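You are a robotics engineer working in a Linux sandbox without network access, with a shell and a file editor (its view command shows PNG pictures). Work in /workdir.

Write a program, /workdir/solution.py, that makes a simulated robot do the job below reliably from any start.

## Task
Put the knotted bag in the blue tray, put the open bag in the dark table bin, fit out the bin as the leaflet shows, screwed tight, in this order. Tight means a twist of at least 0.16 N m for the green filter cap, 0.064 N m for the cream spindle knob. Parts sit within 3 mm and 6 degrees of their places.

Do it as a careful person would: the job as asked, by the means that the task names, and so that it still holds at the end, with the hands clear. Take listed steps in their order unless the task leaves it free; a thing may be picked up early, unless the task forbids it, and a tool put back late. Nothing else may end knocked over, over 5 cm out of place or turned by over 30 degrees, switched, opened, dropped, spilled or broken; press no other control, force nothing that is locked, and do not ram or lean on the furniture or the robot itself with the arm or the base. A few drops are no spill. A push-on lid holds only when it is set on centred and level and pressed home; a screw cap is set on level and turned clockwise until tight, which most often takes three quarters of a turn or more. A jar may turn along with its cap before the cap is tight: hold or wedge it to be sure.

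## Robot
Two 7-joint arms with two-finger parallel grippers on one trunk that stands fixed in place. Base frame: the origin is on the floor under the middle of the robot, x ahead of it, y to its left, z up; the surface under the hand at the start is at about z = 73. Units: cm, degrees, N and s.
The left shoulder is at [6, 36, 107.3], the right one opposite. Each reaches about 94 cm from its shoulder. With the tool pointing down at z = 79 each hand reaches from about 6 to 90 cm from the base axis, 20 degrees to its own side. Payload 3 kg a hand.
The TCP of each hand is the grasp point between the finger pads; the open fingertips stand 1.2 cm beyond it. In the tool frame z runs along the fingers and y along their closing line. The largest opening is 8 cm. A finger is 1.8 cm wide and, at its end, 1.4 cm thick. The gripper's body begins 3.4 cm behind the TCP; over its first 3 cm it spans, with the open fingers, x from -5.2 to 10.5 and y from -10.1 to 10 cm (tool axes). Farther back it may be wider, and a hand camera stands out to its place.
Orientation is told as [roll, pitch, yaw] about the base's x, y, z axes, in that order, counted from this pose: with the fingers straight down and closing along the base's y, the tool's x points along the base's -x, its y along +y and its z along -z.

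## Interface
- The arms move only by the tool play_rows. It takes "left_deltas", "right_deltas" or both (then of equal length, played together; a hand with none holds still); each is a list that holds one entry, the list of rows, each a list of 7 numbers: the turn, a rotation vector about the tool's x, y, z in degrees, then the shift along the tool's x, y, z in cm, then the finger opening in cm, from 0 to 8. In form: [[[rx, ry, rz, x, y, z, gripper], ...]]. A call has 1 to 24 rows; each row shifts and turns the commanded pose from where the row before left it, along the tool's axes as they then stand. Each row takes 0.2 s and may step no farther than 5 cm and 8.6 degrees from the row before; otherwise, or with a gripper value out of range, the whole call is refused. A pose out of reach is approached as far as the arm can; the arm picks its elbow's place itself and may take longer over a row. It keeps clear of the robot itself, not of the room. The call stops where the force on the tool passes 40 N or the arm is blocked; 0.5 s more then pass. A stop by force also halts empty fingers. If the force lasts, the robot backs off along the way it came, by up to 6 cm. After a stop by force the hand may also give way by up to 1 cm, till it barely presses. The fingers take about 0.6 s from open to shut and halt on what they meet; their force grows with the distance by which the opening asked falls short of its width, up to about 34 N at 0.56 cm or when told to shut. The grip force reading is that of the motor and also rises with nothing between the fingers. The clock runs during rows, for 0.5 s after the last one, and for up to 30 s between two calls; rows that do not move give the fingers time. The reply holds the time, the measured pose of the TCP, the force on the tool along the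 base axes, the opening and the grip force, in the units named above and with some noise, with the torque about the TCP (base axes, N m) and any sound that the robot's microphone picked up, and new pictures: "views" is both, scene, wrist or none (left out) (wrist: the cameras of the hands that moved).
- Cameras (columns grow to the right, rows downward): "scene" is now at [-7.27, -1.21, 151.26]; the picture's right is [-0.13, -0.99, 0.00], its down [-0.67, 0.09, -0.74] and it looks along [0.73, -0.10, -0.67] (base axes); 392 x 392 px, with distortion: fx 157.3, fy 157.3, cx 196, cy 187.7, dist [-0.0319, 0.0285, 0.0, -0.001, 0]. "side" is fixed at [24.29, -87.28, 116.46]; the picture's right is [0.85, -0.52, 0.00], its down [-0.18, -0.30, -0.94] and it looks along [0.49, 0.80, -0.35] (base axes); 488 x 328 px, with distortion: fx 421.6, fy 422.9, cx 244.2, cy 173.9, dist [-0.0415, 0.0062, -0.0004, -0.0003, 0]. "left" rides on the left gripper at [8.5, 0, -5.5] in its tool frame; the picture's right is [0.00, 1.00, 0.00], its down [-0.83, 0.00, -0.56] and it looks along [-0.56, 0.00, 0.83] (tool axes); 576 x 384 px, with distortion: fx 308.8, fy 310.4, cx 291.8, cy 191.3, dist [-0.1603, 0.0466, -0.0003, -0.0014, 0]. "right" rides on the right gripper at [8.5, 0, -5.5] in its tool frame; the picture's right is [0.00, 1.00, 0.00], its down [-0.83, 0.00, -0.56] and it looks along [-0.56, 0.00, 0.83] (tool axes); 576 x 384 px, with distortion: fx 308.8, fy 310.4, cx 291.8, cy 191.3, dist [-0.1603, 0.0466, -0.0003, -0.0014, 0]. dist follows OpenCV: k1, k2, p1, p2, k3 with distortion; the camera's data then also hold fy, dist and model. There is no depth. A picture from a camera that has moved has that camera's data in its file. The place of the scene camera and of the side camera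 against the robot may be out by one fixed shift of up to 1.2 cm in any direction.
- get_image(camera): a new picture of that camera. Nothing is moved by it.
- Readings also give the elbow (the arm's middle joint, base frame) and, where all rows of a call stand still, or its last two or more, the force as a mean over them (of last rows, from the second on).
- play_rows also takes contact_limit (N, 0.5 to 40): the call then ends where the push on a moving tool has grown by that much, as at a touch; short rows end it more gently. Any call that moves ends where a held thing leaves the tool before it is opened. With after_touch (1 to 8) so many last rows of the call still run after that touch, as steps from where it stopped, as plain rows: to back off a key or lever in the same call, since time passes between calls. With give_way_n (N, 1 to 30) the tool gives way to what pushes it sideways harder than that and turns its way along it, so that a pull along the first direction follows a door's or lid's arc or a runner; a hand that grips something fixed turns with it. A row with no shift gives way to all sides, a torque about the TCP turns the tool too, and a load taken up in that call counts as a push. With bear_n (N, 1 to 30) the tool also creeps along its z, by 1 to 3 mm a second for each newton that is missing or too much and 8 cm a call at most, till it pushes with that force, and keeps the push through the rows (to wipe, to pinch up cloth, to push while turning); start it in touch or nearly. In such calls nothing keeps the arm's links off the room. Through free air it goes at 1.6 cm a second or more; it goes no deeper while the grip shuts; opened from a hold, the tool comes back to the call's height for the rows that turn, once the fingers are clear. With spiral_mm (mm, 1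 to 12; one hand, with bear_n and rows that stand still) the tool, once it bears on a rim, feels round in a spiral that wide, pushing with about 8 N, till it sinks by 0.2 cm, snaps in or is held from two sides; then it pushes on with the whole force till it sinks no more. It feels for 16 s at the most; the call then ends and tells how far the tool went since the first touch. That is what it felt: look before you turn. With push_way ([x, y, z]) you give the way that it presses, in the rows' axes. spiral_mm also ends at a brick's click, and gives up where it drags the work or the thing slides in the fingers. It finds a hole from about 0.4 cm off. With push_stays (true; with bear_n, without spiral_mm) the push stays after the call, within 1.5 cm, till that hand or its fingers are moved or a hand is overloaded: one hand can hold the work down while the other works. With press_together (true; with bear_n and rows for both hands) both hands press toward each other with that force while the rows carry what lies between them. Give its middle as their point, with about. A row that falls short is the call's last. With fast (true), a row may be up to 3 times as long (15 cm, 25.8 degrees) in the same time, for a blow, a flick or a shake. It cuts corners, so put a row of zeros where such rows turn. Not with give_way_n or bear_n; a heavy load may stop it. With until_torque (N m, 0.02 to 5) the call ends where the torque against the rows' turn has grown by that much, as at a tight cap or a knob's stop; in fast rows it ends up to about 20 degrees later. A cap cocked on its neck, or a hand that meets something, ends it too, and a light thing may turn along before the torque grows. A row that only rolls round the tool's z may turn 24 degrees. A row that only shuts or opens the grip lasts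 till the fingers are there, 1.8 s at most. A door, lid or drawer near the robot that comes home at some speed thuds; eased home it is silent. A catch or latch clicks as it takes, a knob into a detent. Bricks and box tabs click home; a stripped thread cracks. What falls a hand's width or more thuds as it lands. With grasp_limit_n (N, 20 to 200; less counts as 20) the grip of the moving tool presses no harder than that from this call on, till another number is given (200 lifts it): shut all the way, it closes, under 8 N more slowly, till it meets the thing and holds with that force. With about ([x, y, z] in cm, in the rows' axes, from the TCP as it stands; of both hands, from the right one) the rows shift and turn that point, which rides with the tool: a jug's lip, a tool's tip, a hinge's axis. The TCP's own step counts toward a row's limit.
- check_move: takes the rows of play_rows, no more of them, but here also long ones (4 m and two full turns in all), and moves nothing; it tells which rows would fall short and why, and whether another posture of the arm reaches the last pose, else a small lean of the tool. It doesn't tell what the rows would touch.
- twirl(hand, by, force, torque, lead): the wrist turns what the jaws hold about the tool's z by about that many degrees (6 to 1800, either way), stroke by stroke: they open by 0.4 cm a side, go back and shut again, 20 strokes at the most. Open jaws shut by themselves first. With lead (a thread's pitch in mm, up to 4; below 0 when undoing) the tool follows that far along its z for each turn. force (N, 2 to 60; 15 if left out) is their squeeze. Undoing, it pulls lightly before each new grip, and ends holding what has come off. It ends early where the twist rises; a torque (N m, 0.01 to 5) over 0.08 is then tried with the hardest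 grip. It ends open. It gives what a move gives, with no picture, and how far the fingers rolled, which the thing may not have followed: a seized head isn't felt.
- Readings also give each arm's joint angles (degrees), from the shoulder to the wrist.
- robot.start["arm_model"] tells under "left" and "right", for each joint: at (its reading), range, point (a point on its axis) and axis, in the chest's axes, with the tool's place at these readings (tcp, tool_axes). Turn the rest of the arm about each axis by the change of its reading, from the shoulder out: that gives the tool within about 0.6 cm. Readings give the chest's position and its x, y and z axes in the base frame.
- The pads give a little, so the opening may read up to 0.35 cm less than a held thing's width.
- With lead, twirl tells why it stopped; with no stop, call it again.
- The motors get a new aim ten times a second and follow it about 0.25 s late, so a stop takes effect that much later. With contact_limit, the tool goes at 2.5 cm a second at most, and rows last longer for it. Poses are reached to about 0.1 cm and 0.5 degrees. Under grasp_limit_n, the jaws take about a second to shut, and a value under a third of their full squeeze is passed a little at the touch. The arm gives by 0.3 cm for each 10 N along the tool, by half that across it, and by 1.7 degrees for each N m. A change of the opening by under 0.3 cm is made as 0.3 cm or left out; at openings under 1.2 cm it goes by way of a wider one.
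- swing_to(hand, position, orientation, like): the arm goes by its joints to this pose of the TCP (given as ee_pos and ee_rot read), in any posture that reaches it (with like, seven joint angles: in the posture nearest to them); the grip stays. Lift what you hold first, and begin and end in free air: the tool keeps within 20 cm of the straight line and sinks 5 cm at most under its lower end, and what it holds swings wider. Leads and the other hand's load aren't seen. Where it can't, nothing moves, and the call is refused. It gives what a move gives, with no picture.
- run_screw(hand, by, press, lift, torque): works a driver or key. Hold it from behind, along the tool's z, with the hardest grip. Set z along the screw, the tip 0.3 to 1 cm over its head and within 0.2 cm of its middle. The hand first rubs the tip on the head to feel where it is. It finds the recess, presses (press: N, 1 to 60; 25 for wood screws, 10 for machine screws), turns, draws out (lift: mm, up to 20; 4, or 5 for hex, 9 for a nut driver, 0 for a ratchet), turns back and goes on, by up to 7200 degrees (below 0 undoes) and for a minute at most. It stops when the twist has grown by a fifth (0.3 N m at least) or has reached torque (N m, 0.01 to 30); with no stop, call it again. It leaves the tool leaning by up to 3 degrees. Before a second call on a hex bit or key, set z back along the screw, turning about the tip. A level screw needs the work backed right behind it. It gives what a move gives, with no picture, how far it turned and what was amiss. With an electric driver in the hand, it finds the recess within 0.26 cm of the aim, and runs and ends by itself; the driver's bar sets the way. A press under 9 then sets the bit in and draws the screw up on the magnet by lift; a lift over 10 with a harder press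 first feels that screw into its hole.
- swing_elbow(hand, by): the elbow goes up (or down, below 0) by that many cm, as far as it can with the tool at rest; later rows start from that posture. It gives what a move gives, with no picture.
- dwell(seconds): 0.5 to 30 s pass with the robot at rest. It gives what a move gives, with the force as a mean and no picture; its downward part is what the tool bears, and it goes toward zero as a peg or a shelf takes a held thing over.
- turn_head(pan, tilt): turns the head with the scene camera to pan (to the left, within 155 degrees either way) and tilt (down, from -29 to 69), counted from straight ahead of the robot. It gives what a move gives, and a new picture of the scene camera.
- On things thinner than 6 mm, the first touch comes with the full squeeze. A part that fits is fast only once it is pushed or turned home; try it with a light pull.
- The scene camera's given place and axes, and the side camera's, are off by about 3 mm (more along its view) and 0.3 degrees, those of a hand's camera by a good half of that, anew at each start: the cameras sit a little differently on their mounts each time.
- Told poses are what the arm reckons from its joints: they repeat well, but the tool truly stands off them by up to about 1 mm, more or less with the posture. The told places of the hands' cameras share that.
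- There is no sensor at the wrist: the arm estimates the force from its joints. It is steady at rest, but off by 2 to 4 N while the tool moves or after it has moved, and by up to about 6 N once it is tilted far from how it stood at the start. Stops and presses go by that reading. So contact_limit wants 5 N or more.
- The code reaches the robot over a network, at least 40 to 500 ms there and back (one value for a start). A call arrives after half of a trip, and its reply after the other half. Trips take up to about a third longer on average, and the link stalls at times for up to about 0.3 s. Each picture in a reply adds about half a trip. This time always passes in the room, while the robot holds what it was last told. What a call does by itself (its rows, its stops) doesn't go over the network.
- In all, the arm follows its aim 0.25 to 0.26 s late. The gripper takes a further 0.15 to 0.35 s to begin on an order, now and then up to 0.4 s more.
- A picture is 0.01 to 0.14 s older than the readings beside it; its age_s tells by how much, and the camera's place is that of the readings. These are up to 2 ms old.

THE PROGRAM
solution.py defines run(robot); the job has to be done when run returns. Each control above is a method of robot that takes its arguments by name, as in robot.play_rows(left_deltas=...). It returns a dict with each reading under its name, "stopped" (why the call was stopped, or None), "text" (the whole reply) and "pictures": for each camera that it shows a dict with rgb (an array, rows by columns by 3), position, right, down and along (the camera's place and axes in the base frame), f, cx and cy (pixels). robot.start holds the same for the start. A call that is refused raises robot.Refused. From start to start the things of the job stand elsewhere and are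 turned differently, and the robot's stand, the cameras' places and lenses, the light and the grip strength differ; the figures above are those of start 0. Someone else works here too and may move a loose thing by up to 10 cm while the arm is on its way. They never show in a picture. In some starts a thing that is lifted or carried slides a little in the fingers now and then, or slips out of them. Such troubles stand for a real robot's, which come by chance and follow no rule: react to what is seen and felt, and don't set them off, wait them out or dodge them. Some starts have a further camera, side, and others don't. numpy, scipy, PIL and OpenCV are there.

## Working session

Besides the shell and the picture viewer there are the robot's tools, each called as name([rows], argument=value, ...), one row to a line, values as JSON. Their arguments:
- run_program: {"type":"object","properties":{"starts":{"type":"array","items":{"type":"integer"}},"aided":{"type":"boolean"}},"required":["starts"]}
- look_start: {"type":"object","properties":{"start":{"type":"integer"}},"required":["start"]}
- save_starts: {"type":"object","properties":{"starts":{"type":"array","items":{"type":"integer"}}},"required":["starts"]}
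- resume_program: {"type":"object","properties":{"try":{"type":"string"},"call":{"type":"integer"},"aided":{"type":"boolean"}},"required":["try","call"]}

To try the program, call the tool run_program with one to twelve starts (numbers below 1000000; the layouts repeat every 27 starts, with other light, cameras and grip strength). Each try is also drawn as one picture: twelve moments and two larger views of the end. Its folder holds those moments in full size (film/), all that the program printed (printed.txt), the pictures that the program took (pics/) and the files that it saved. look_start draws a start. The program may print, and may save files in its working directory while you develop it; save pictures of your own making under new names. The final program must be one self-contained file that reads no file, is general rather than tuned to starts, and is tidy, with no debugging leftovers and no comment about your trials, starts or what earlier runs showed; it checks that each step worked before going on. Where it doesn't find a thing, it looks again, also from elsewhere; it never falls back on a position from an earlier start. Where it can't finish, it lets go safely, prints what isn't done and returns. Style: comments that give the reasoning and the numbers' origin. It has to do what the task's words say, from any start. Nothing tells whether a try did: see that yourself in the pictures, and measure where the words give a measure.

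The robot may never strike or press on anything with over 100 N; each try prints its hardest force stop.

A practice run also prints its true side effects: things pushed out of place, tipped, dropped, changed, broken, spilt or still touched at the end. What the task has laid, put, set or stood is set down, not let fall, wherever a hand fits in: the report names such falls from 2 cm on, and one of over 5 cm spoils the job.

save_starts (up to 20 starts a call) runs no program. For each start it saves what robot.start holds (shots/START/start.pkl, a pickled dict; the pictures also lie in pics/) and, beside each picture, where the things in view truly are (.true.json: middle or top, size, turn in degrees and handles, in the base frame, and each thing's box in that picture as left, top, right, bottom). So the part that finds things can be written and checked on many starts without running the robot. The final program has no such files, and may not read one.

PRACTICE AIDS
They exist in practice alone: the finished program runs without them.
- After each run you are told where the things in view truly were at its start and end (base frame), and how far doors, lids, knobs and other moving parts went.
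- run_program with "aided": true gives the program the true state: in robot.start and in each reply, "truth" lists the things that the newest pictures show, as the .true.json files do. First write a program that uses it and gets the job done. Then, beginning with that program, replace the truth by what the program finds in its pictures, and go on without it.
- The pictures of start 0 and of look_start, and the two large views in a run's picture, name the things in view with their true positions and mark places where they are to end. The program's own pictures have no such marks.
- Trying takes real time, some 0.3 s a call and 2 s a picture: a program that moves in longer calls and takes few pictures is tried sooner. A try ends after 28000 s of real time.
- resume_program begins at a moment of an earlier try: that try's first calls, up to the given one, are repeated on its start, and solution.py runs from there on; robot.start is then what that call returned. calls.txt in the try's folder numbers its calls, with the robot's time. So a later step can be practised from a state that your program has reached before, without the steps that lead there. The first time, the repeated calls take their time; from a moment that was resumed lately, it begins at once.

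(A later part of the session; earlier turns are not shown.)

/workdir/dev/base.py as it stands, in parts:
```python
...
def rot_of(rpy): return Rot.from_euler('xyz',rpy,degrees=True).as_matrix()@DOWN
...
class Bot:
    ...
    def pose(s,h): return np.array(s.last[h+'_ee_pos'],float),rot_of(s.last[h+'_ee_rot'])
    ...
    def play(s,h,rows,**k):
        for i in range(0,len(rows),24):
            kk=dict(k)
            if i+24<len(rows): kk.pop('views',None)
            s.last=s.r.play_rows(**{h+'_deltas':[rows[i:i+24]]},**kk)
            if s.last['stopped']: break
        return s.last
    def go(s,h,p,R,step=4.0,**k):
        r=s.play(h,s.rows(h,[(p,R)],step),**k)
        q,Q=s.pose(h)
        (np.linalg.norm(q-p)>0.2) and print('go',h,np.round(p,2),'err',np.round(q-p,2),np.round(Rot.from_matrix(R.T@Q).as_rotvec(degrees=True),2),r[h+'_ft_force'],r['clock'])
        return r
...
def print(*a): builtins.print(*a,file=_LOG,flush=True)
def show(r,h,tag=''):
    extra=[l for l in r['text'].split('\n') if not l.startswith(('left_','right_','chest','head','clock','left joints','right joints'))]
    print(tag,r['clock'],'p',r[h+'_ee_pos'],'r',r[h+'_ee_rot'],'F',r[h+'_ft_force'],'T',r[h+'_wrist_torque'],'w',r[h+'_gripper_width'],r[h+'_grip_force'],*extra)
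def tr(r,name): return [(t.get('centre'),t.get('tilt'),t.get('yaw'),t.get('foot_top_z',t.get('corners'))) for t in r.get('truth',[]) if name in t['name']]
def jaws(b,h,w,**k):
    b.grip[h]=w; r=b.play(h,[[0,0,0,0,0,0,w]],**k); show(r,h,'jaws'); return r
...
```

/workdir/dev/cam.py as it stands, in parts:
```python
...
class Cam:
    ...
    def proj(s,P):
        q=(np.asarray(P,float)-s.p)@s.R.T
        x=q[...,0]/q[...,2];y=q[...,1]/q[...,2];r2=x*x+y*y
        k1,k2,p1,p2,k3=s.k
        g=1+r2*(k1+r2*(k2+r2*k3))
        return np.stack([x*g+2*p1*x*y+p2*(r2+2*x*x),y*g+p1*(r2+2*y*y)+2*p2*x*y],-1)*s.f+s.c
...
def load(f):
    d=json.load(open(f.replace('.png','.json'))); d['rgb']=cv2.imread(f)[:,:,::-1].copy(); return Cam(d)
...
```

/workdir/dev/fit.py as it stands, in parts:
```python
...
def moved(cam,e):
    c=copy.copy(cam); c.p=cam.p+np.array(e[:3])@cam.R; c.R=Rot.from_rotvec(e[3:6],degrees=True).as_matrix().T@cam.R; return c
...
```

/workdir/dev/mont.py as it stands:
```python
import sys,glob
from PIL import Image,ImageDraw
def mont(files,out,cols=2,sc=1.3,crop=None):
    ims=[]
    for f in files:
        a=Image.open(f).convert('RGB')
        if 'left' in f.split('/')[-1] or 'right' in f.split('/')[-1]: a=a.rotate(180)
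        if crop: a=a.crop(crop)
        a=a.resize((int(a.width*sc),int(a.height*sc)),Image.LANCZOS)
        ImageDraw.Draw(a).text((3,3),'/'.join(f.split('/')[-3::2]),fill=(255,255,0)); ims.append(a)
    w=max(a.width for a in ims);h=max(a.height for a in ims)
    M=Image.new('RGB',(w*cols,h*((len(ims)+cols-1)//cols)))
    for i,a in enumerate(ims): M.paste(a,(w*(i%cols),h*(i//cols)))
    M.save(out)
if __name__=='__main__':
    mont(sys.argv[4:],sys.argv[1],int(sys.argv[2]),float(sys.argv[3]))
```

```bash
cd /workdir; cat > dev/lg.sh <<'E'
sed 's/stopped in row \([0-9]*\) ([a-z]* hand): the force on the tool changed by as much as was asked; the commanded pose now lies on the row.s line, as far along as the tool got/TOUCH\1/; s/, /,/g; s/  */ /g' $1/log.txt | cut -c1-${2:-330}
E
R=runs/006_start0; sh dev/lg.sh $R; F=($(ls $R/pics/*.png | grep -v /000)); echo ${#F[@]}; python3 dev/mont.py v/a.png 4 0.7 ${F[@]:0:16}
```

```text
jaws 109.6 p [79.97,9.41,77.28] r [0.1,-5.2,-129.7] F [1.8,1.4,0.6] T [-0.19,0.19,-0.06] w 3.81 33.8
[([80.0,9.4,75.7],0,-90.0,[73.9,77.5])]
lid [([73.1,-6.7,103.4],0,0.0,[101.5,105.3])] [([73.2,-12.1,81.2],0,-90.0,[73.9,88.5])] [([73.1,-6.7,103.4],0,0.0,[101.5,105.3])] [([73.1,-6.6,88.8],0,-55.0,[87.7,89.9])]
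go left [73.2 -6.56 91. ] err [-0.03 -0.04 1.59] [-0.11 -0.2 -0.1 ] [0.7,-0.1,0.8] 124.8
 124.8 p [73.17,-6.6,92.59] r [0.1,-5.2,-39.9] F [0.7,-0.1,0.8] T [0.02,0.0,0.12] w 3.81 33.7 TOUCH12
lid [([73.1,-6.6,91.0],0,0.0,[89.2,92.8])] [([73.2,-12.1,81.2],0,-90.0,[73.9,88.5])] [([73.1,-6.6,91.0],0,0.0,[89.2,92.8])] [([73.1,-6.6,88.8],0,-55.0,[87.7,89.9])]
still 127.6 p [73.4,-6.67,92.59] r [0.1,-5.7,-39.9] F [-3.7,4.1,23.6] T [-0.08,0.29,0.11] w 3.81 33.8
lid [([73.3,-6.7,91.0],0,0.0,[89.2,92.8])] [([73.3,-12.1,81.2],0,-90.0,[73.9,88.5])] [([73.3,-6.7,91.0],0,0.0,[89.2,92.8])] [([73.3,-6.6,88.8],0,-55.0,[87.7,89.9])]
still 128.8 p [73.4,-6.68,92.59] r [0.1,-5.8,-39.9] F [-3.5,4.1,23.7] T [-0.08,0.3,0.11] w 3.81 33.8
still 129.8 p [73.4,-6.68,92.59] r [0.1,-5.8,-40.0] F [-3.4,4.0,23.6] T [-0.09,0.28,0.11] w 3.81 33.9
up.1 130.7 p [73.41,-6.68,92.59] r [0.2,-5.9,-40.0] F [-4.2,4.8,22.9] T [-0.38,0.21,0.11] w 3.81 34.1
jaws 132.8 p [73.41,-6.65,92.59] r [0.1,-5.8,-40.0] F [0.5,-0.1,1.2] T [-0.16,-0.05,0.07] w 5.98 0.0
up.1 133.6 p [73.34,-6.68,91.73] r [0.7,-5.3,-40.0] F [1.9,0.3,7.9] T [0.21,-0.08,0.2] w 6.02 0.8
up1 134.6 p [73.26,-6.54,92.08] r [0.3,-5.1,-40.0] F [1.0,0.3,-0.1] T [-0.08,0.14,-0.06] w 5.98 0.1
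go right [ 60.9 -24.8 76.6] err [-0.04 0.2 0.1 ] [-0.3 0.1 -0.1] [0.9,1.3,0.7] 144.0
jaws 147.3 p [60.96,-24.79,76.57] r [-0.2,0.2,-0.4] F [-0.1,1.6,1.1] T [-0.02,0.01,-0.08] w 2.92 18.9
[([60.9,-24.8,75.0],0,73.0,[73.9,76.1])]
charc [([73.1,-6.6,94.5],0,74.0,[93.4,95.6])] [([73.3,-12.1,81.2],0,-90.0,[73.9,88.5])] [([73.3,-6.7,91.0],0,0.0,[89.2,92.8])] [([73.3,-6.6,88.8],0,-55.0,[87.7,89.9])]
go right [73.2 -6.56 92. ] err [-0.07 0.04 3.48] [ 0. 0.2 -0.1] [2.3,0.4,0.6] 155.6
 155.6 p [73.13,-6.52,95.48] r [0.0,0.2,0.1] F [2.3,0.4,0.6] T [0.08,0.18,0.06] w 2.92 19.3 TOUCH6
charc [([73.1,-6.5,93.9],0,74.0,[92.8,95.0])] [([73.3,-12.1,81.2],0,-90.0,[73.9,88.5])] [([73.3,-6.7,91.0],0,0.0,[89.2,92.8])] [([73.3,-6.6,88.8],0,-55.0,[87.7,89.9])]
jaws 157.0 p [73.12,-6.52,95.49] r [-0.1,-0.3,0.1] F [1.6,0.2,0.8] T [0.12,0.07,0.07] w 5.03 0.1
charc [([73.3,-6.7,92.9],2,72.0,[91.8,94.1])] [([73.3,-12.1,81.2],0,-90.0,[73.9,88.5])] [([73.3,-6.7,91.0],0,0.0,[89.2,92.8])] [([73.3,-6.6,88.8],0,-55.0,[87.7,89.9])]
jaws 167.7 p [62.58,-37.91,76.06] r [0.0,-0.1,-90.3] F [3.7,-1.3,0.2] T [0.21,0.41,-0.11] w 4.9 34.1
[([62.5,-38.0,75.3],0,-90.0,[73.9,76.6])]
go right [ 73.2 -6.56 100. ] err [ 0.16 -0.12 0.15] [ 0.2 -0.2 0.2] [1.7,-1.1,0.0] 174.8
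cap [([73.2,-6.5,96.2],0,91.0,[94.8,97.5])] [([73.3,-12.1,81.2],0,-90.0,[73.9,88.5])] [([73.3,-6.7,91.0],0,0.0,[89.2,92.8])] [([73.3,-6.6,88.8],0,-55.0,[87.7,89.9])]
go right [73.2 -6.56 92. ] err [0.05 0.05 2.98] [ 0.1 -0.2 -0.3] [2.5,0.3,2.0] 180.6
 180.6 p [73.25,-6.51,94.98] r [-0.1,-0.2,90.3] F [2.5,0.3,2.0] T [0.01,0.21,0.03] w 4.9 33.8 TOUCH12
cap [([73.2,-6.5,94.1],0,91.0,[92.8,95.5])] [([73.3,-12.1,81.2],0,-90.0,[73.9,88.5])] [([73.3,-6.7,91.0],0,0.0,[89.2,92.8])] [([73.3,-6.6,88.8],0,-55.0,[87.7,89.9])]
turn 182.4 p [73.21,-6.55,94.86] r [0.1,-0.2,59.8] F [0.4,0.2,1.3] T [0.04,-0.04,-0.02] w 4.9 34.0
cap [([73.2,-6.5,94.0],0,60.0,[92.6,95.4])] [([73.3,-12.1,81.2],0,-90.0,[73.9,88.5])] [([73.2,-6.7,91.0],0,0.0,[89.2,92.8])] [([73.3,-6.6,88.8],0,-55.0,[87.7,89.9])]
turn 184.2 p [73.25,-6.56,94.42] r [0.0,-0.2,29.9] F [0.3,0.8,3.4] T [-0.13,-0.04,-0.03] w 4.9 33.7
cap [([73.3,-6.5,93.6],0,30.0,[92.2,94.9])] [([73.3,-12.1,81.2],0,-90.0,[73.9,88.5])] [([73.3,-6.5,91.0],0,-11.0,[89.2,92.8])] [([73.3,-6.6,88.8],0,-55.0,[87.7,89.9])]
turn 186.0 p [73.25,-6.54,94.4] r [0.1,-0.1,0.0] F [2.3,0.6,3.9] T [-0.09,0.11,-0.06] w 4.9 34.3
cap [([73.3,-6.6,93.6],0,0.0,[92.2,94.9])] [([73.3,-12.1,81.2],0,-90.0,[73.9,88.5])] [([73.3,-6.6,91.0],0,-15.0,[89.2,92.8])] [([73.3,-6.6,88.8],0,-55.0,[87.7,89.9])]
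turn 187.8 p [73.21,-6.58,94.37] r [0.1,-0.1,-30.2] F [0.7,-0.3,4.3] T [-0.01,0.12,-0.11] w 4.9 34.1
cap [([73.2,-6.6,93.5],0,-30.0,[92.2,94.9])] [([73.3,-12.1,81.2],0,-90.0,[73.9,88.5])] [([73.2,-6.6,91.0],0,-16.0,[89.2,92.8])] [([73.2,-6.6,88.8],0,-56.0,[87.7,89.9])]
turn 190.0 p [73.24,-6.56,94.33] r [0.1,0.0,-60.1] F [1.4,1.3,3.9] T [-0.21,0.16,-0.1] w 4.9 34.3
cap [([73.2,-6.6,93.5],0,-60.0,[92.2,94.9])] [([73.3,-12.1,81.2],0,-90.0,[73.9,88.5])] [([73.2,-6.6,91.0],0,-16.0,[89.2,92.8])] [([73.2,-6.6,88.8],0,-56.0,[87.7,89.9])]
turn 191.8 p [73.22,-6.55,94.31] r [0.1,0.1,-90.0] F [0.5,3.4,1.3] T [-0.38,0.09,-0.07] w 4.9 33.7
cap [([73.2,-6.6,93.5],0,-90.0,[92.1,94.9])] [([73.3,-12.1,81.2],0,-90.0,[73.9,88.5])] [([73.2,-6.6,91.0],0,-18.0,[89.2,92.8])] [([73.2,-6.6,88.8],0,-56.0,[87.7,89.9])]
21
```

View /workdir/v/a.png

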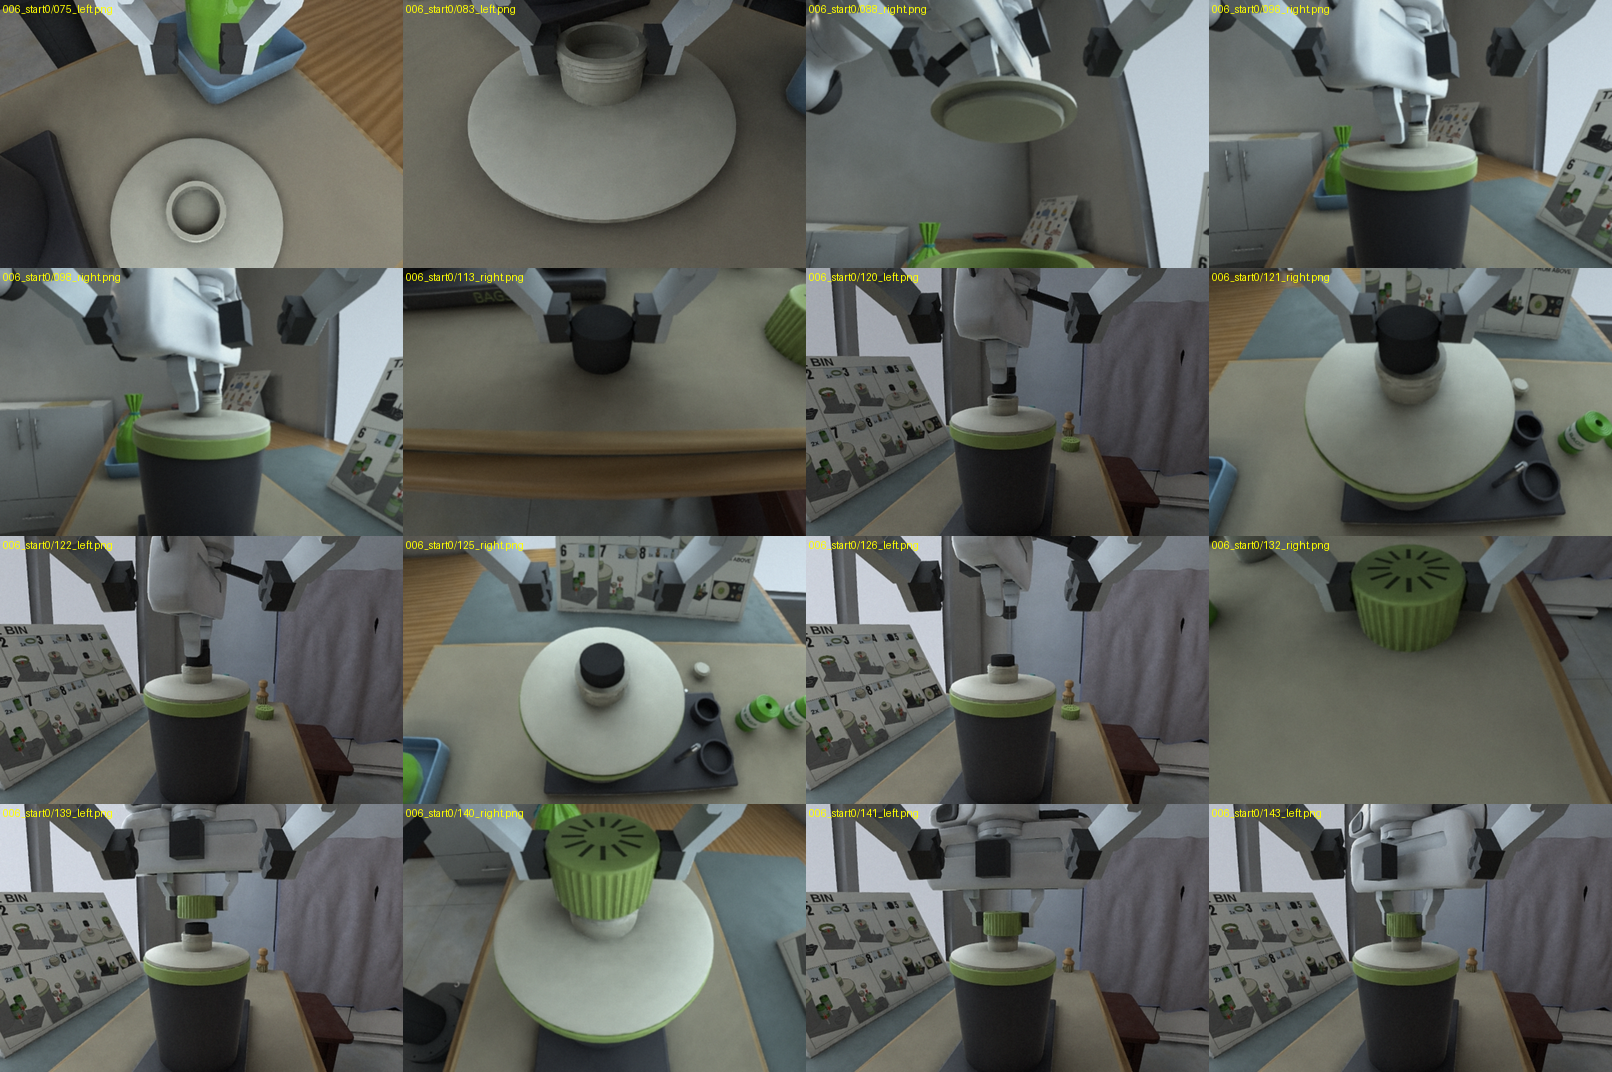

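```bash
cd /workdir; tail -1 runs/006_start0/calls.txt
cat > dev/e5.py <<'E'
def run(robot):
    b=Bot(robot); h='right'; b.grip['left']=6; b.grip[h]=0
    def see(n,c='left'):
        r=robot.get_image(camera=c); print(n,tr(r,n),tr(r,'table bin')[-1][:3],tr(r,'lid')[0][2],tr(r,'ring')[0][2])
    def go2(h,p,R): b.go(h,p,R,step=2); b.go(h,p,R); return b.go(h,p,R)
    done=False
    for s in range(4):
        p=b.pose(h)[0]
        b.play(h,[[0,0,0,0,0,-.045*max(0,b.last[h+'_ft_force'][2]-1),0]])
        jaws(b,h,6.5)
        b.play(h,[[0,0,-20,0,0,0,6.5]]*9); go2(h,[73.25,-6.58,p[2]],rot_of([0,0,90]))
        jaws(b,h,0); see('cap')
        show(b.play(h,[[0,0,0,0,0,.2,0]]*4),h,'press')
        for i in range(12):
            r=b.play(h,[[0,0,3,0,0,0.0025,0]]*5); show(r,h,'turn')
            if abs(r[h+'_wrist_torque'][2])>0.2 or i%4==3: see('cap')
            if abs(r[h+'_wrist_torque'][2])>0.35: done+=1
            if done>3: break
        if done>3: break
    b.play(h,[[0,0,0,0,0,-.045*max(0,b.last[h+'_ft_force'][2]-1),0]])
    jaws(b,h,6.5); b.go(h,b.pose(h)[0]+[0,0,6],b.pose(h)[1]); see('cap')
E
cat dev/base.py dev/e5.py > solution.py
```

```text
126 191.9 s get_image
```

resume_program(try="006_start0", call=126, aided=true)

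```text
start 0: the program ran to its end; ended at 322 s after 100 calls; force stops 0; side effects: bin base was pushed out of place; picture: runs/007_start0/film.png
truly, at the start (base frame, cm): knotted bag middle [73.1, -6.5, 83.8], turned -90.0 degrees; carry tray top [65.6, 22.2, 74.3], turned -90.0 degrees; open bag middle [65.6, 8.0, 78.6]; green rim ring middle [81.9, 28.6, 75.0], turned -84.0 degrees; cream bin lid middle [85.1, 6.3, 75.7], turned -90.0 degrees; charcoal filter middle [60.9, -24.8, 75.0], turned 73.0 degrees; small bag roll middle [75.6, -30.0, 77.0], turned -90.0 degrees; small bag roll middle [75.6, -38.0, 77.0], turned -90.0 degrees; round wooden brush middle [62.9, -50.0, 77.7], turned 50.0 degrees; small scent bottle middle [74.6, -46.0, 78.8], turned -90.0 degrees; green filter cap middle [62.6, -38.0, 75.2], turned -90.0 degrees; cream spindle knob middle [85.0, -24.3, 74.8], turned 111.0 degrees; cream spindle knob middle [81.7, -49.4, 74.8], turned -124.0 degrees; blue tray middle [65.6, 22.2, 75.6], turned -90.0 degrees; dark table bin middle [73.1, -12.0, 81.2], turned -90.0 degrees; beige work board middle [74.1, -11.5, 73.4], turned -90.0 degrees
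truly, at the end (base frame, cm): knotted bag middle [65.6, 22.2, 82.6], turned -91.0 degrees; carry tray top [65.7, 22.3, 74.3], turned -90.0 degrees; open bag middle [85.8, 8.6, 80.2]; green rim ring middle [82.8, 32.9, 74.7], turned -42.0 degrees; cream bin lid middle [82.7, 33.2, 76.8], turned 11.0 degrees; charcoal filter middle [60.6, -24.3, 75.0], turned 88.0 degrees; small bag roll middle [75.7, -29.9, 77.0], turned -90.0 degrees; small bag roll middle [75.7, -37.9, 77.0], turned -90.0 degrees; round wooden brush middle [63.0, -49.9, 77.7], turned 50.0 degrees; small scent bottle middle [74.7, -45.9, 78.8], turned -90.0 degrees; green filter cap middle [62.7, -37.9, 75.2], turned -90.0 degrees; cream spindle knob middle [85.1, -24.2, 74.8], turned 111.0 degrees; cream spindle knob middle [81.8, -49.3, 74.8], turned -124.0 degrees; beige work board middle [74.3, -11.4, 73.4], turned -90.0 degrees; dark table bin middle [83.6, 2.9, 81.2], turned -101.0 degrees; blue tray middle [65.7, 22.3, 75.6], turned -90.0 degrees
```

View /workdir/runs/007_start0/film.png

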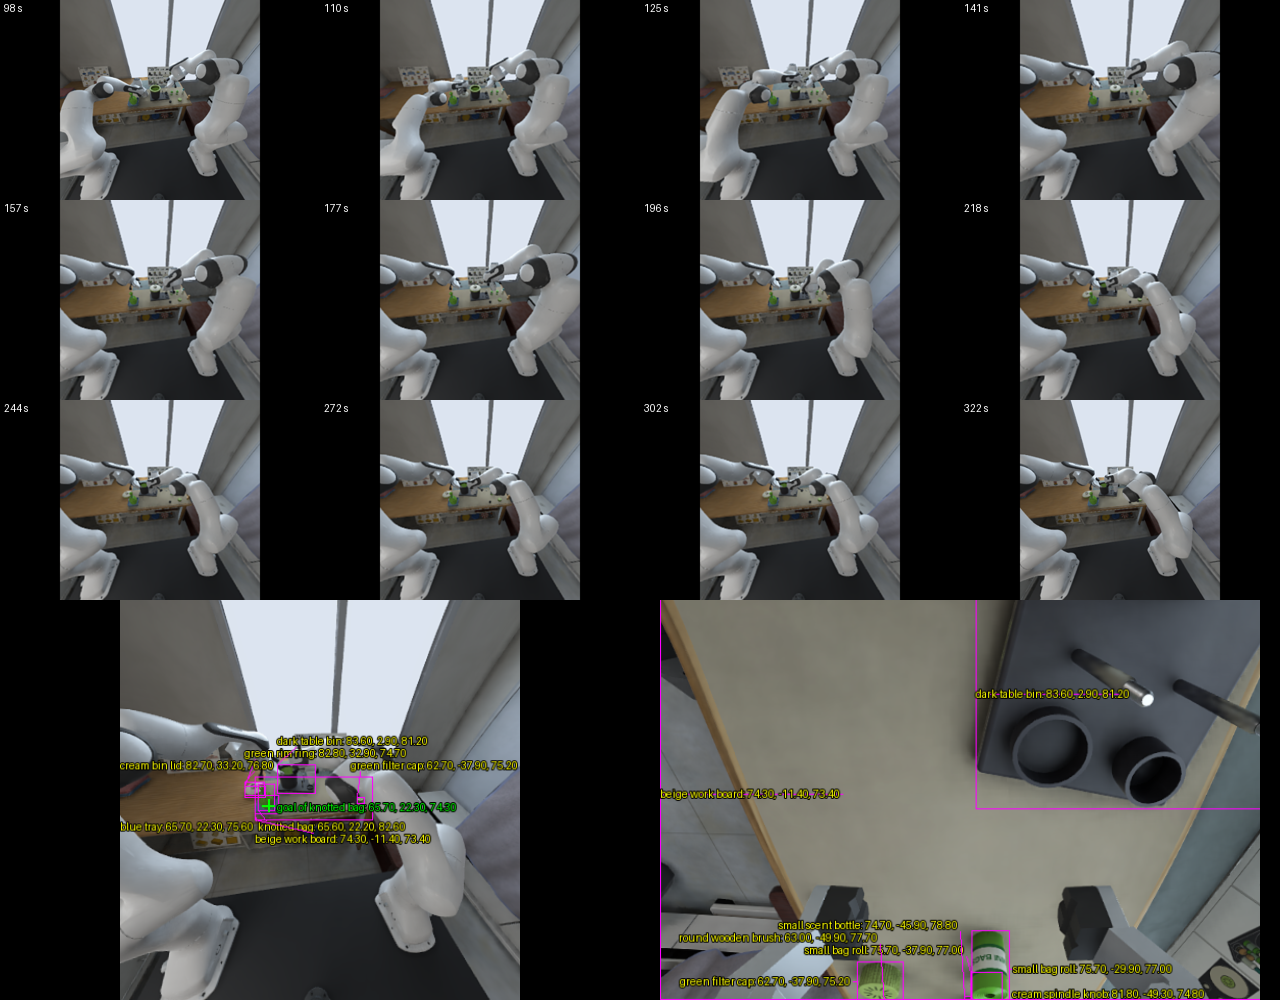

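```bash
cd /workdir; sh dev/lg.sh runs/007_start0 | head -5; for r in 005 006 007; do echo $r; sed -n '1p;20p;30p;38p;45p;50p;59p;60p;70p;126p' runs/${r}_start0/calls.txt | tr '\n' '|'; done; cat runs/007_start0/printed.txt | head
```

```text
jaws 198.6 p [61.33,-24.13,85.07] r [0.3,-0.5,-90.0] F [1.9,0.7,0.9] T [-0.02,0.1,-0.1] w 6.53 0.1
go right [73.25 -6.58 85.07] err [ 0.12 -0.23 -0.07] [ 0.1 -0.2 0.7] [-2.5,-6.2,0.9] 203.8
jaws 206.9 p [73.29,-6.67,85.14] r [0.2,-0.1,89.6] F [0.9,-7.0,-0.6] T [0.36,-0.08,-0.54] w 0.0 26.1
cap [([62.6,-38.0,75.2],0,-90.0,[73.9,76.6])] ([79.8,-3.4,81.2],0,-100.0) -10.0 -65.0
press 208.5 p [73.4,-6.63,84.7] r [-0.7,-0.4,89.5] F [0.6,-5.8,6.8] T [0.35,-0.41,-0.52] w 0.0 26.0
005
1 3.0 s play_rows|20 26.7 s play_rows|30 45.7 s play_rows|38 59.9 s play_rows|45 74.5 s play_rows|50 81.5 s play_rows|59 99.5 s play_rows|006
1 3.0 s play_rows|20 26.7 s play_rows|30 45.7 s play_rows|38 59.9 s play_rows|45 74.5 s play_rows|50 81.5 s play_rows|59 99.5 s play_rows|60 101.0 s play_rows|70 118.3 s play_rows|126 191.9 s get_image|007
1 3.0 s play_rows|20 26.7 s play_rows|30 45.7 s play_rows|38 59.9 s play_rows|45 74.5 s play_rows|50 81.5 s play_rows|59 99.5 s play_rows|60 101.0 s play_rows|70 118.3 s play_rows|126 196.3 s get_image|
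```

```bash
cd /workdir; paste runs/006_start0/calls.txt runs/007_start0/calls.txt | head -126 | awk '{d=$6-$2; if ((d-p)^2>0.04) print; p=d}'
```

```text
92 151.1 s play_rows	92 149.9 s play_rows
97 155.6 s play_rows	97 157.5 s play_rows
113 180.6 s play_rows	113 184.4 s play_rows
115 182.4 s play_rows	115 186.4 s play_rows
125 191.8 s play_rows	125 196.2 s play_rows
```

```bash
cd /workdir; mkdir -p src
cat > src/10_motion.py <<'E'

# ------------------------------------------------------------------ the arms

TOOL_DOWN = np.diag([-1.0, 1.0, -1.0])      # the tool's axes at roll = pitch = yaw = 0
UP = np.array([0.0, 0.0, 1.0])
WRIST_BACK, WRIST_ASIDE = 20.7, 8.8         # wrist centre from the TCP (arm_model)
REACH = 70.6                                # shoulder to wrist centre; the straight arm gives 71.9
ROWS_PER_CALL = 24


class Trouble(Exception):
    """A step went wrong; it may be tried anew after a fresh look."""


class Slipped(Trouble):
    """The held part has left the fingers."""


def unit(v):
    return v / (np.linalg.norm(v, axis=-1, keepdims=True) + 1e-12)


def turn(axis, degrees):
    return Rotation.from_rotvec(np.asarray(axis) * degrees, degrees=True).as_matrix()


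def tool_axes(yaw, pitch=0.0, roll=0.0):
    """Below zero, pitch leans the hand back to its camera's side, about the closing line."""
    return Rotation.from_euler("xyz", [roll, pitch, yaw], degrees=True).as_matrix() @ TOOL_DOWN


def swing(a, b):
    """The shortest rotation that takes direction a to direction b."""
    normal = np.cross(a, b)
    return turn(unit(normal), np.degrees(np.arctan2(np.linalg.norm(normal), np.dot(a, b))))


def angle_between(a, b):
    return np.degrees(Rotation.from_matrix(a.T @ b).magnitude())


class Arm:
    """One arm: its readings, and moves to poses in the base frame."""

    def __init__(self, robot, side):
        self.robot, self.side = robot, side
        self.outward = 1.0 if side == "left" else -1.0
        start = robot.start
        self.shoulder = np.add(start["chest position"], start["arm_model"][side]["point"][0])
        self.opening = min(8.0, start[side + "_gripper_width"])
        self.held = None            # the part in the fingers,
        self.held_pos = None        # its foot and
        self.held_axis = None       # its axis, in the tool's frame
        self.mount_error = np.zeros(6)
        self._read(start)

    def _read(self, reply):
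        roll, pitch, yaw = reply[self.side + "_ee_rot"]
        self.axes = tool_axes(yaw, pitch, roll)
        self.pos = np.array(reply[self.side + "_ee_pos"], float)
        self.force = np.array(reply[self.side + "_ft_force"], float)
        self.torque = np.array(reply[self.side + "_wrist_torque"], float)
        self.width = reply[self.side + "_gripper_width"]
        self.stopped = reply["stopped"]

    def angles(self, axes):
        """Yaw, pitch and roll, the yaw counted within the turn that the last joint allows."""
        roll, pitch, yaw = Rotation.from_matrix(axes @ TOOL_DOWN).as_euler("xyz", degrees=True)
        middle = -60.0 * self.outward
        return np.array([(yaw - middle + 180.0) % 360.0 - 180.0 + middle, pitch, roll])

    def posture(self, pos, axes):
        """Wrist centre, the way from it up the forearm, and the last joint's angle, elbow up."""
        along = axes[:, 2]
        top = pos - WRIST_BACK * along
        forearm = unit(self.shoulder - top)
        for _ in range(2):
            aside = unit(forearm - along * (forearm @ along))
            wrist = top + WRIST_ASIDE * aside
            span = np.linalg.norm(self.shoulder - wrist)
            line = (self.shoulder - wrist) / span
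            # Triangle of upper arm (32.7) and forearm (39.3), whose roll axis is 12 degrees steeper.
            rise = np.arccos(np.clip((span ** 2 + 39.3 ** 2 - 32.7 ** 2) / (2 * span * 39.3), -1, 1)) + 0.21
            forearm = np.cos(rise) * line + np.sin(rise) * unit(UP - line * line[2])
        local = aside @ axes
        joint = np.degrees(np.arctan2(self.outward * local[1], local[0]))
        return wrist, forearm, (joint + 225.0) % 360.0 - 225.0

    def spare_reach(self, pos, axes):
        """How far the arm is from being stretched (cm); below 0 where it can't take the pose."""
        wrist, _, joint = self.posture(pos, axes)
        if not -190.0 < joint < 100.0:      # the last joint's range, less 19 degrees at each end
            return -1.0
        return REACH - np.linalg.norm(self.shoulder - wrist)

    def path(self, start, goal, step):
        """Poses on the straight line from start to goal, one for each row."""
        a, b = self.angles(start[1]), self.angles(goal[1])
        count = int(max(1, np.ceil(np.linalg.norm(goal[0] - start[0]) / step), np.ceil(np.abs(b - a).sum() / 7.5)))
        return [(start[0] + (goal[0] - start[0]) * k / count, tool_axes(*(a + (b - a) * k / count)))
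                for k in range(1, count + 1)]

    def play(self, poses, **options):
        """Step through poses, counted from the measured one. True if no call was stopped."""
        pos, axes, rows = self.pos, self.axes, []
        for new_pos, new_axes in poses:
            spin = Rotation.from_matrix(axes.T @ new_axes).as_rotvec(degrees=True)
            rows.append([float(v) for v in (*spin, *((new_pos - pos) @ axes), self.opening)])
            pos, axes = new_pos, new_axes
        for first in range(0, len(rows), ROWS_PER_CALL):
            chunk = {self.side + "_deltas": [rows[first:first + ROWS_PER_CALL]]}
            self._read(self.robot.play_rows(**chunk, **options))
            if self.held is not None and self.width < self.held.kind.widths[0]:
                raise Slipped(f"the {self.held.name} left the fingers")
            if self.stopped:
                return False
        return True

    def move(self, *goals, step=3.0):
        """Go through free air by way of the goals."""
        poses = [(self.pos, self.axes)]
        for goal in goals:
            poses += self.path(poses[-1], goal, step)
        if not self.play(poses[1:]):
            raise Trouble(f"the {self.side} hand was stopped on its way ({self.stopped})")
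        if np.linalg.norm(self.pos - poses[-1][0]) > 0.5:
            self.settle(*poses[-1], within=0.3)

    def settle(self, pos, axes, within=0.04):
        """Joint friction leaves about 1 mm; asking again for what is missing works that off."""
        for _ in range(5):
            if np.linalg.norm((pos - self.pos) * [1, 1, 0.4]) < within and angle_between(self.axes, axes) < 0.5:
                break
            self.play(self.path((self.pos, self.axes), (pos, axes), 2.0))
        if np.linalg.norm(pos - self.pos) > 0.5:
            raise Trouble(f"the {self.side} hand does not get to its place")

    def feel(self, shift, limit=6.0, step=0.25):
        """Shift slowly until something is touched. True if it was."""
        poses = self.path((self.pos, self.axes), (self.pos + shift, self.axes), step)
        return not self.play(poses, contact_limit=limit)

    def shift(self, shift, step=1.0):
        return self.play(self.path((self.pos, self.axes), (self.pos + shift, self.axes), step))

    def jaws(self, opening, squeeze=200):
        self.opening = float(opening)
        self.play([(self.pos, self.axes)], grasp_limit_n=squeeze)

    def held_pose(self):
        return self.pos + self.axes @ self.held_pos, self.axes @ self.held_axis

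    def pose_for(self, foot, yaw):
        """The tool's pose that has the held part upright with its foot at that point."""
        axes = tool_axes(yaw)
        axes = swing(axes @ self.held_axis, UP) @ axes
        return foot - axes @ self.held_pos, axes


@functools.lru_cache(maxsize=None)
def hand_points(opening):
    """Points on the hand's lower surface in the tool's frame: (fingers, the rest).

    The sizes are those of the robot's description and of pictures of one hand taken by the other.
    """
    fingers = [(x, side * (opening / 2 + y), z) for side in (-1, 1) for x in (-0.95, 0.0, 0.95)
               for y, z in ((0.0, 1.2), (1.4, 1.2), (1.4, -0.6), (2.0, -1.4), (2.6, -2.2))]
    body = [(x * half_x, y, z) for z, half_x, half_y in ((-3.4, 2.0, 9.8), (-4.8, 2.3, 10.3), (-7.0, 2.7, 10.4),
                                                         (-10.3, 3.2, 10.4))
            for x in (-1, 0, 1) for y in np.linspace(-half_y, half_y, 15)]
    back_box = [(x, y, z) for x in (-3.3, -5.3) for y in (-1.6, 0.0, 1.6) for z in (-4.6, -5.8, -7.0, -8.3)]
    camera = [(x, y, z) for x, z in ((4.0, -8.6), (5.7, -7.8), (7.3, -6.4), (8.4, -5.6), (9.5, -4.9), (10.9, -7.0))
              for y in (-1.4, 0.0, 1.4)]
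    flange = [(4.6 * np.cos(a), 4.6 * np.sin(a), z) for z in (-10.5, -14.0, -18.0)
              for a in np.linspace(0, 2 * np.pi, 12, endpoint=False)]
    handle = [(-d, side * d, -11.0) for d in (5.0, 7.2) for side in (-1, 1)]
    return np.array(fingers), np.array(body + back_box + camera + flange + handle)
E
python3 - <<'E'
import functools,numpy as np,pickle
from scipy.spatial.transform import Rotation
exec(open('/workdir/src/10_motion.py').read())
class R: start=pickle.load(open('/workdir/shots/0/start.pkl','rb'))
L=Arm(R,'left');Rr=Arm(R,'right')
print(L.posture(L.pos,L.axes),'want [57.39,18.99,120.3] (-.78,.29,.56) 20.3')
print(L.posture(np.array([60,15,105.]),tool_axes(89.7))[2],111.4)
print(Rr.posture(Rr.pos,Rr.axes),7.6)
print(Rr.posture(np.array([60,-7.66,115.93]),tool_axes(89.7,-55.8))[2],-104.5)
print(Rr.posture(np.array([84.1,-20.11,109.11]),tool_axes(0,-24.9))[2],16.9, Rr.spare_reach(np.array([90.85,-17.26,107.26]),tool_axes(0,-25)))
E
ls -l --time-style=full-iso runs/00[567]_start0/{solution.py,calls.txt} | cut -c30-
```

```text
(array([ 57.29860528,  18.7537714 , 120.28      ]), array([-0.78785206,  0.26481867,  0.55602177]), np.float64(18.578907764994028)) want [57.39,18.99,120.3] (-.78,.29,.56) 20.3
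110.94692189720394 111.4
(array([ 51.15499534, -29.83204171, 130.78475115]), array([-0.90234914, -0.12322932,  0.41301399]), np.float64(7.785178961670738)) 7.6
-112.86972038648632 -104.5
16.731851729734785 16.9 -1.3699592465544441
 1970-01-01 00:00:00.000000000 +0000 runs/005_start0/calls.txt
 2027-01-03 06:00:53.989267064 +0000 runs/005_start0/solution.py
 1970-01-01 00:00:00.000000000 +0000 runs/006_start0/calls.txt
 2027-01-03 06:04:37.796135665 +0000 runs/006_start0/solution.py
 1970-01-01 00:00:00.000000000 +0000 runs/007_start0/calls.txt
 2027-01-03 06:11:11.855459256 +0000 runs/007_start0/solution.py
```

```bash
cd /workdir; cat > /tmp/a.py <<'E'
import sys; sys.path.insert(0,'/workdir/dev')
from fit import *
e=[-0.088,-0.097,-0.186,-0.048,0.107,-0.059]
def ortho(c,o,hw,z0,z1,sc):
    # resample on the upright plane through the axis that faces the camera
    d=np.array(o)-c.p; d[2]=0; d/=np.linalg.norm(d); s=np.array([d[1],-d[0],0])
    X,Z=np.meshgrid(np.arange(-hw,hw,1/sc),np.arange(z1,z0,-1/sc))
    uv=c.proj(np.array(o)+X[...,None]*s+Z[...,None]*[0,0,1]).astype(np.float32)
    im=cv2.remap(c.rgb,uv[...,0],uv[...,1],cv2.INTER_CUBIC); im=(255*(im/255.)**.75).astype(np.uint8)
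    for x in range(-int(hw),int(hw)+1):
        for z in range(int(np.ceil(z0)),int(z1)+1): cv2.circle(im,(int((x+hw)*sc),int((z1-z)*sc)),2 if z%5==0 else 1,(255,0,0),-1)
    return im
R=lambda k:moved(load(f'runs/004_start0/pics/0{k}_right.png'),e)
ims=[ortho(R(27),[62.95,-50,73.9],3,-1.5,10.5,55),ortho(R(27),[74.65,-46,73.9],2.5,-1.5,10.5,55),ortho(R(26),[75.65,-38,73.9],2.5,-1.5,10.5,55),ortho(R(16),[81.75,-49.4,73.9],2.3,-1.5,10.5,55)]
ims[3][:300]=ortho(load('runs/004_start0/pics/031_left.png'),[85,-24.3,73.9],2.3,-1.5,10.5,55)[-300:]
ims.append(ortho(moved(load('runs/005_start0/pics/020_right.png'),e),[73.0,-6.5,90.95],6,-1.5,18.5,33))
ims=[i[:660] for i in ims]
c=R(15); p=np.array([70.27,-17.93,89.99]); Rt=Rot.from_euler('xyz',[0,0,0],degrees=True).as_matrix()@np.diag([-1,1,-1.])@Rot.from_rotvec([-0.1,0.3,-0.1],degrees=True).as_matrix()
print((c.p-p)@Rt)
F=[]
for s in(1,-1):
    Y,Z=np.meshgrid(np.arange(3.3,7,1/110),np.arange(-2,1.6,1/110))
    uv=c.proj(p+np.stack([0*Y+0.9,s*Y,Z],-1)@Rt.T).astype(np.float32)
    im=cv2.remap(c.rgb,uv[...,0],uv[...,1],cv2.INTER_CUBIC)
    for y in np.arange(3.5,7,.5):
        for z in np.arange(-2,1.6,.5): cv2.circle(im,(int((y-3.3)*110),int((z+2)*110)),2 if y%1==0 and z%1==0 else 1,(255,0,0),-1)
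    F.append(im)
F.append(ortho(moved(load('runs/006_start0/pics/098_right.png'),e),[73.3,-6.7,89.2],8,-3,6,44)[:F[0].shape[0]])
F=[f[:395] for f in F]
A=np.hstack(ims);B=np.hstack(F); w=max(A.shape[1],B.shape[1]); pad=lambda a:np.pad(a,((0,0),(0,w-a.shape[1]),(0,0)))
cv2.imwrite('v/a.png',np.vstack([pad(A),pad(B)])[:,:,::-1])
E
python3 /tmp/a.py
```

```text
[ 8.57346387 -0.01350354 -5.54534554]
```

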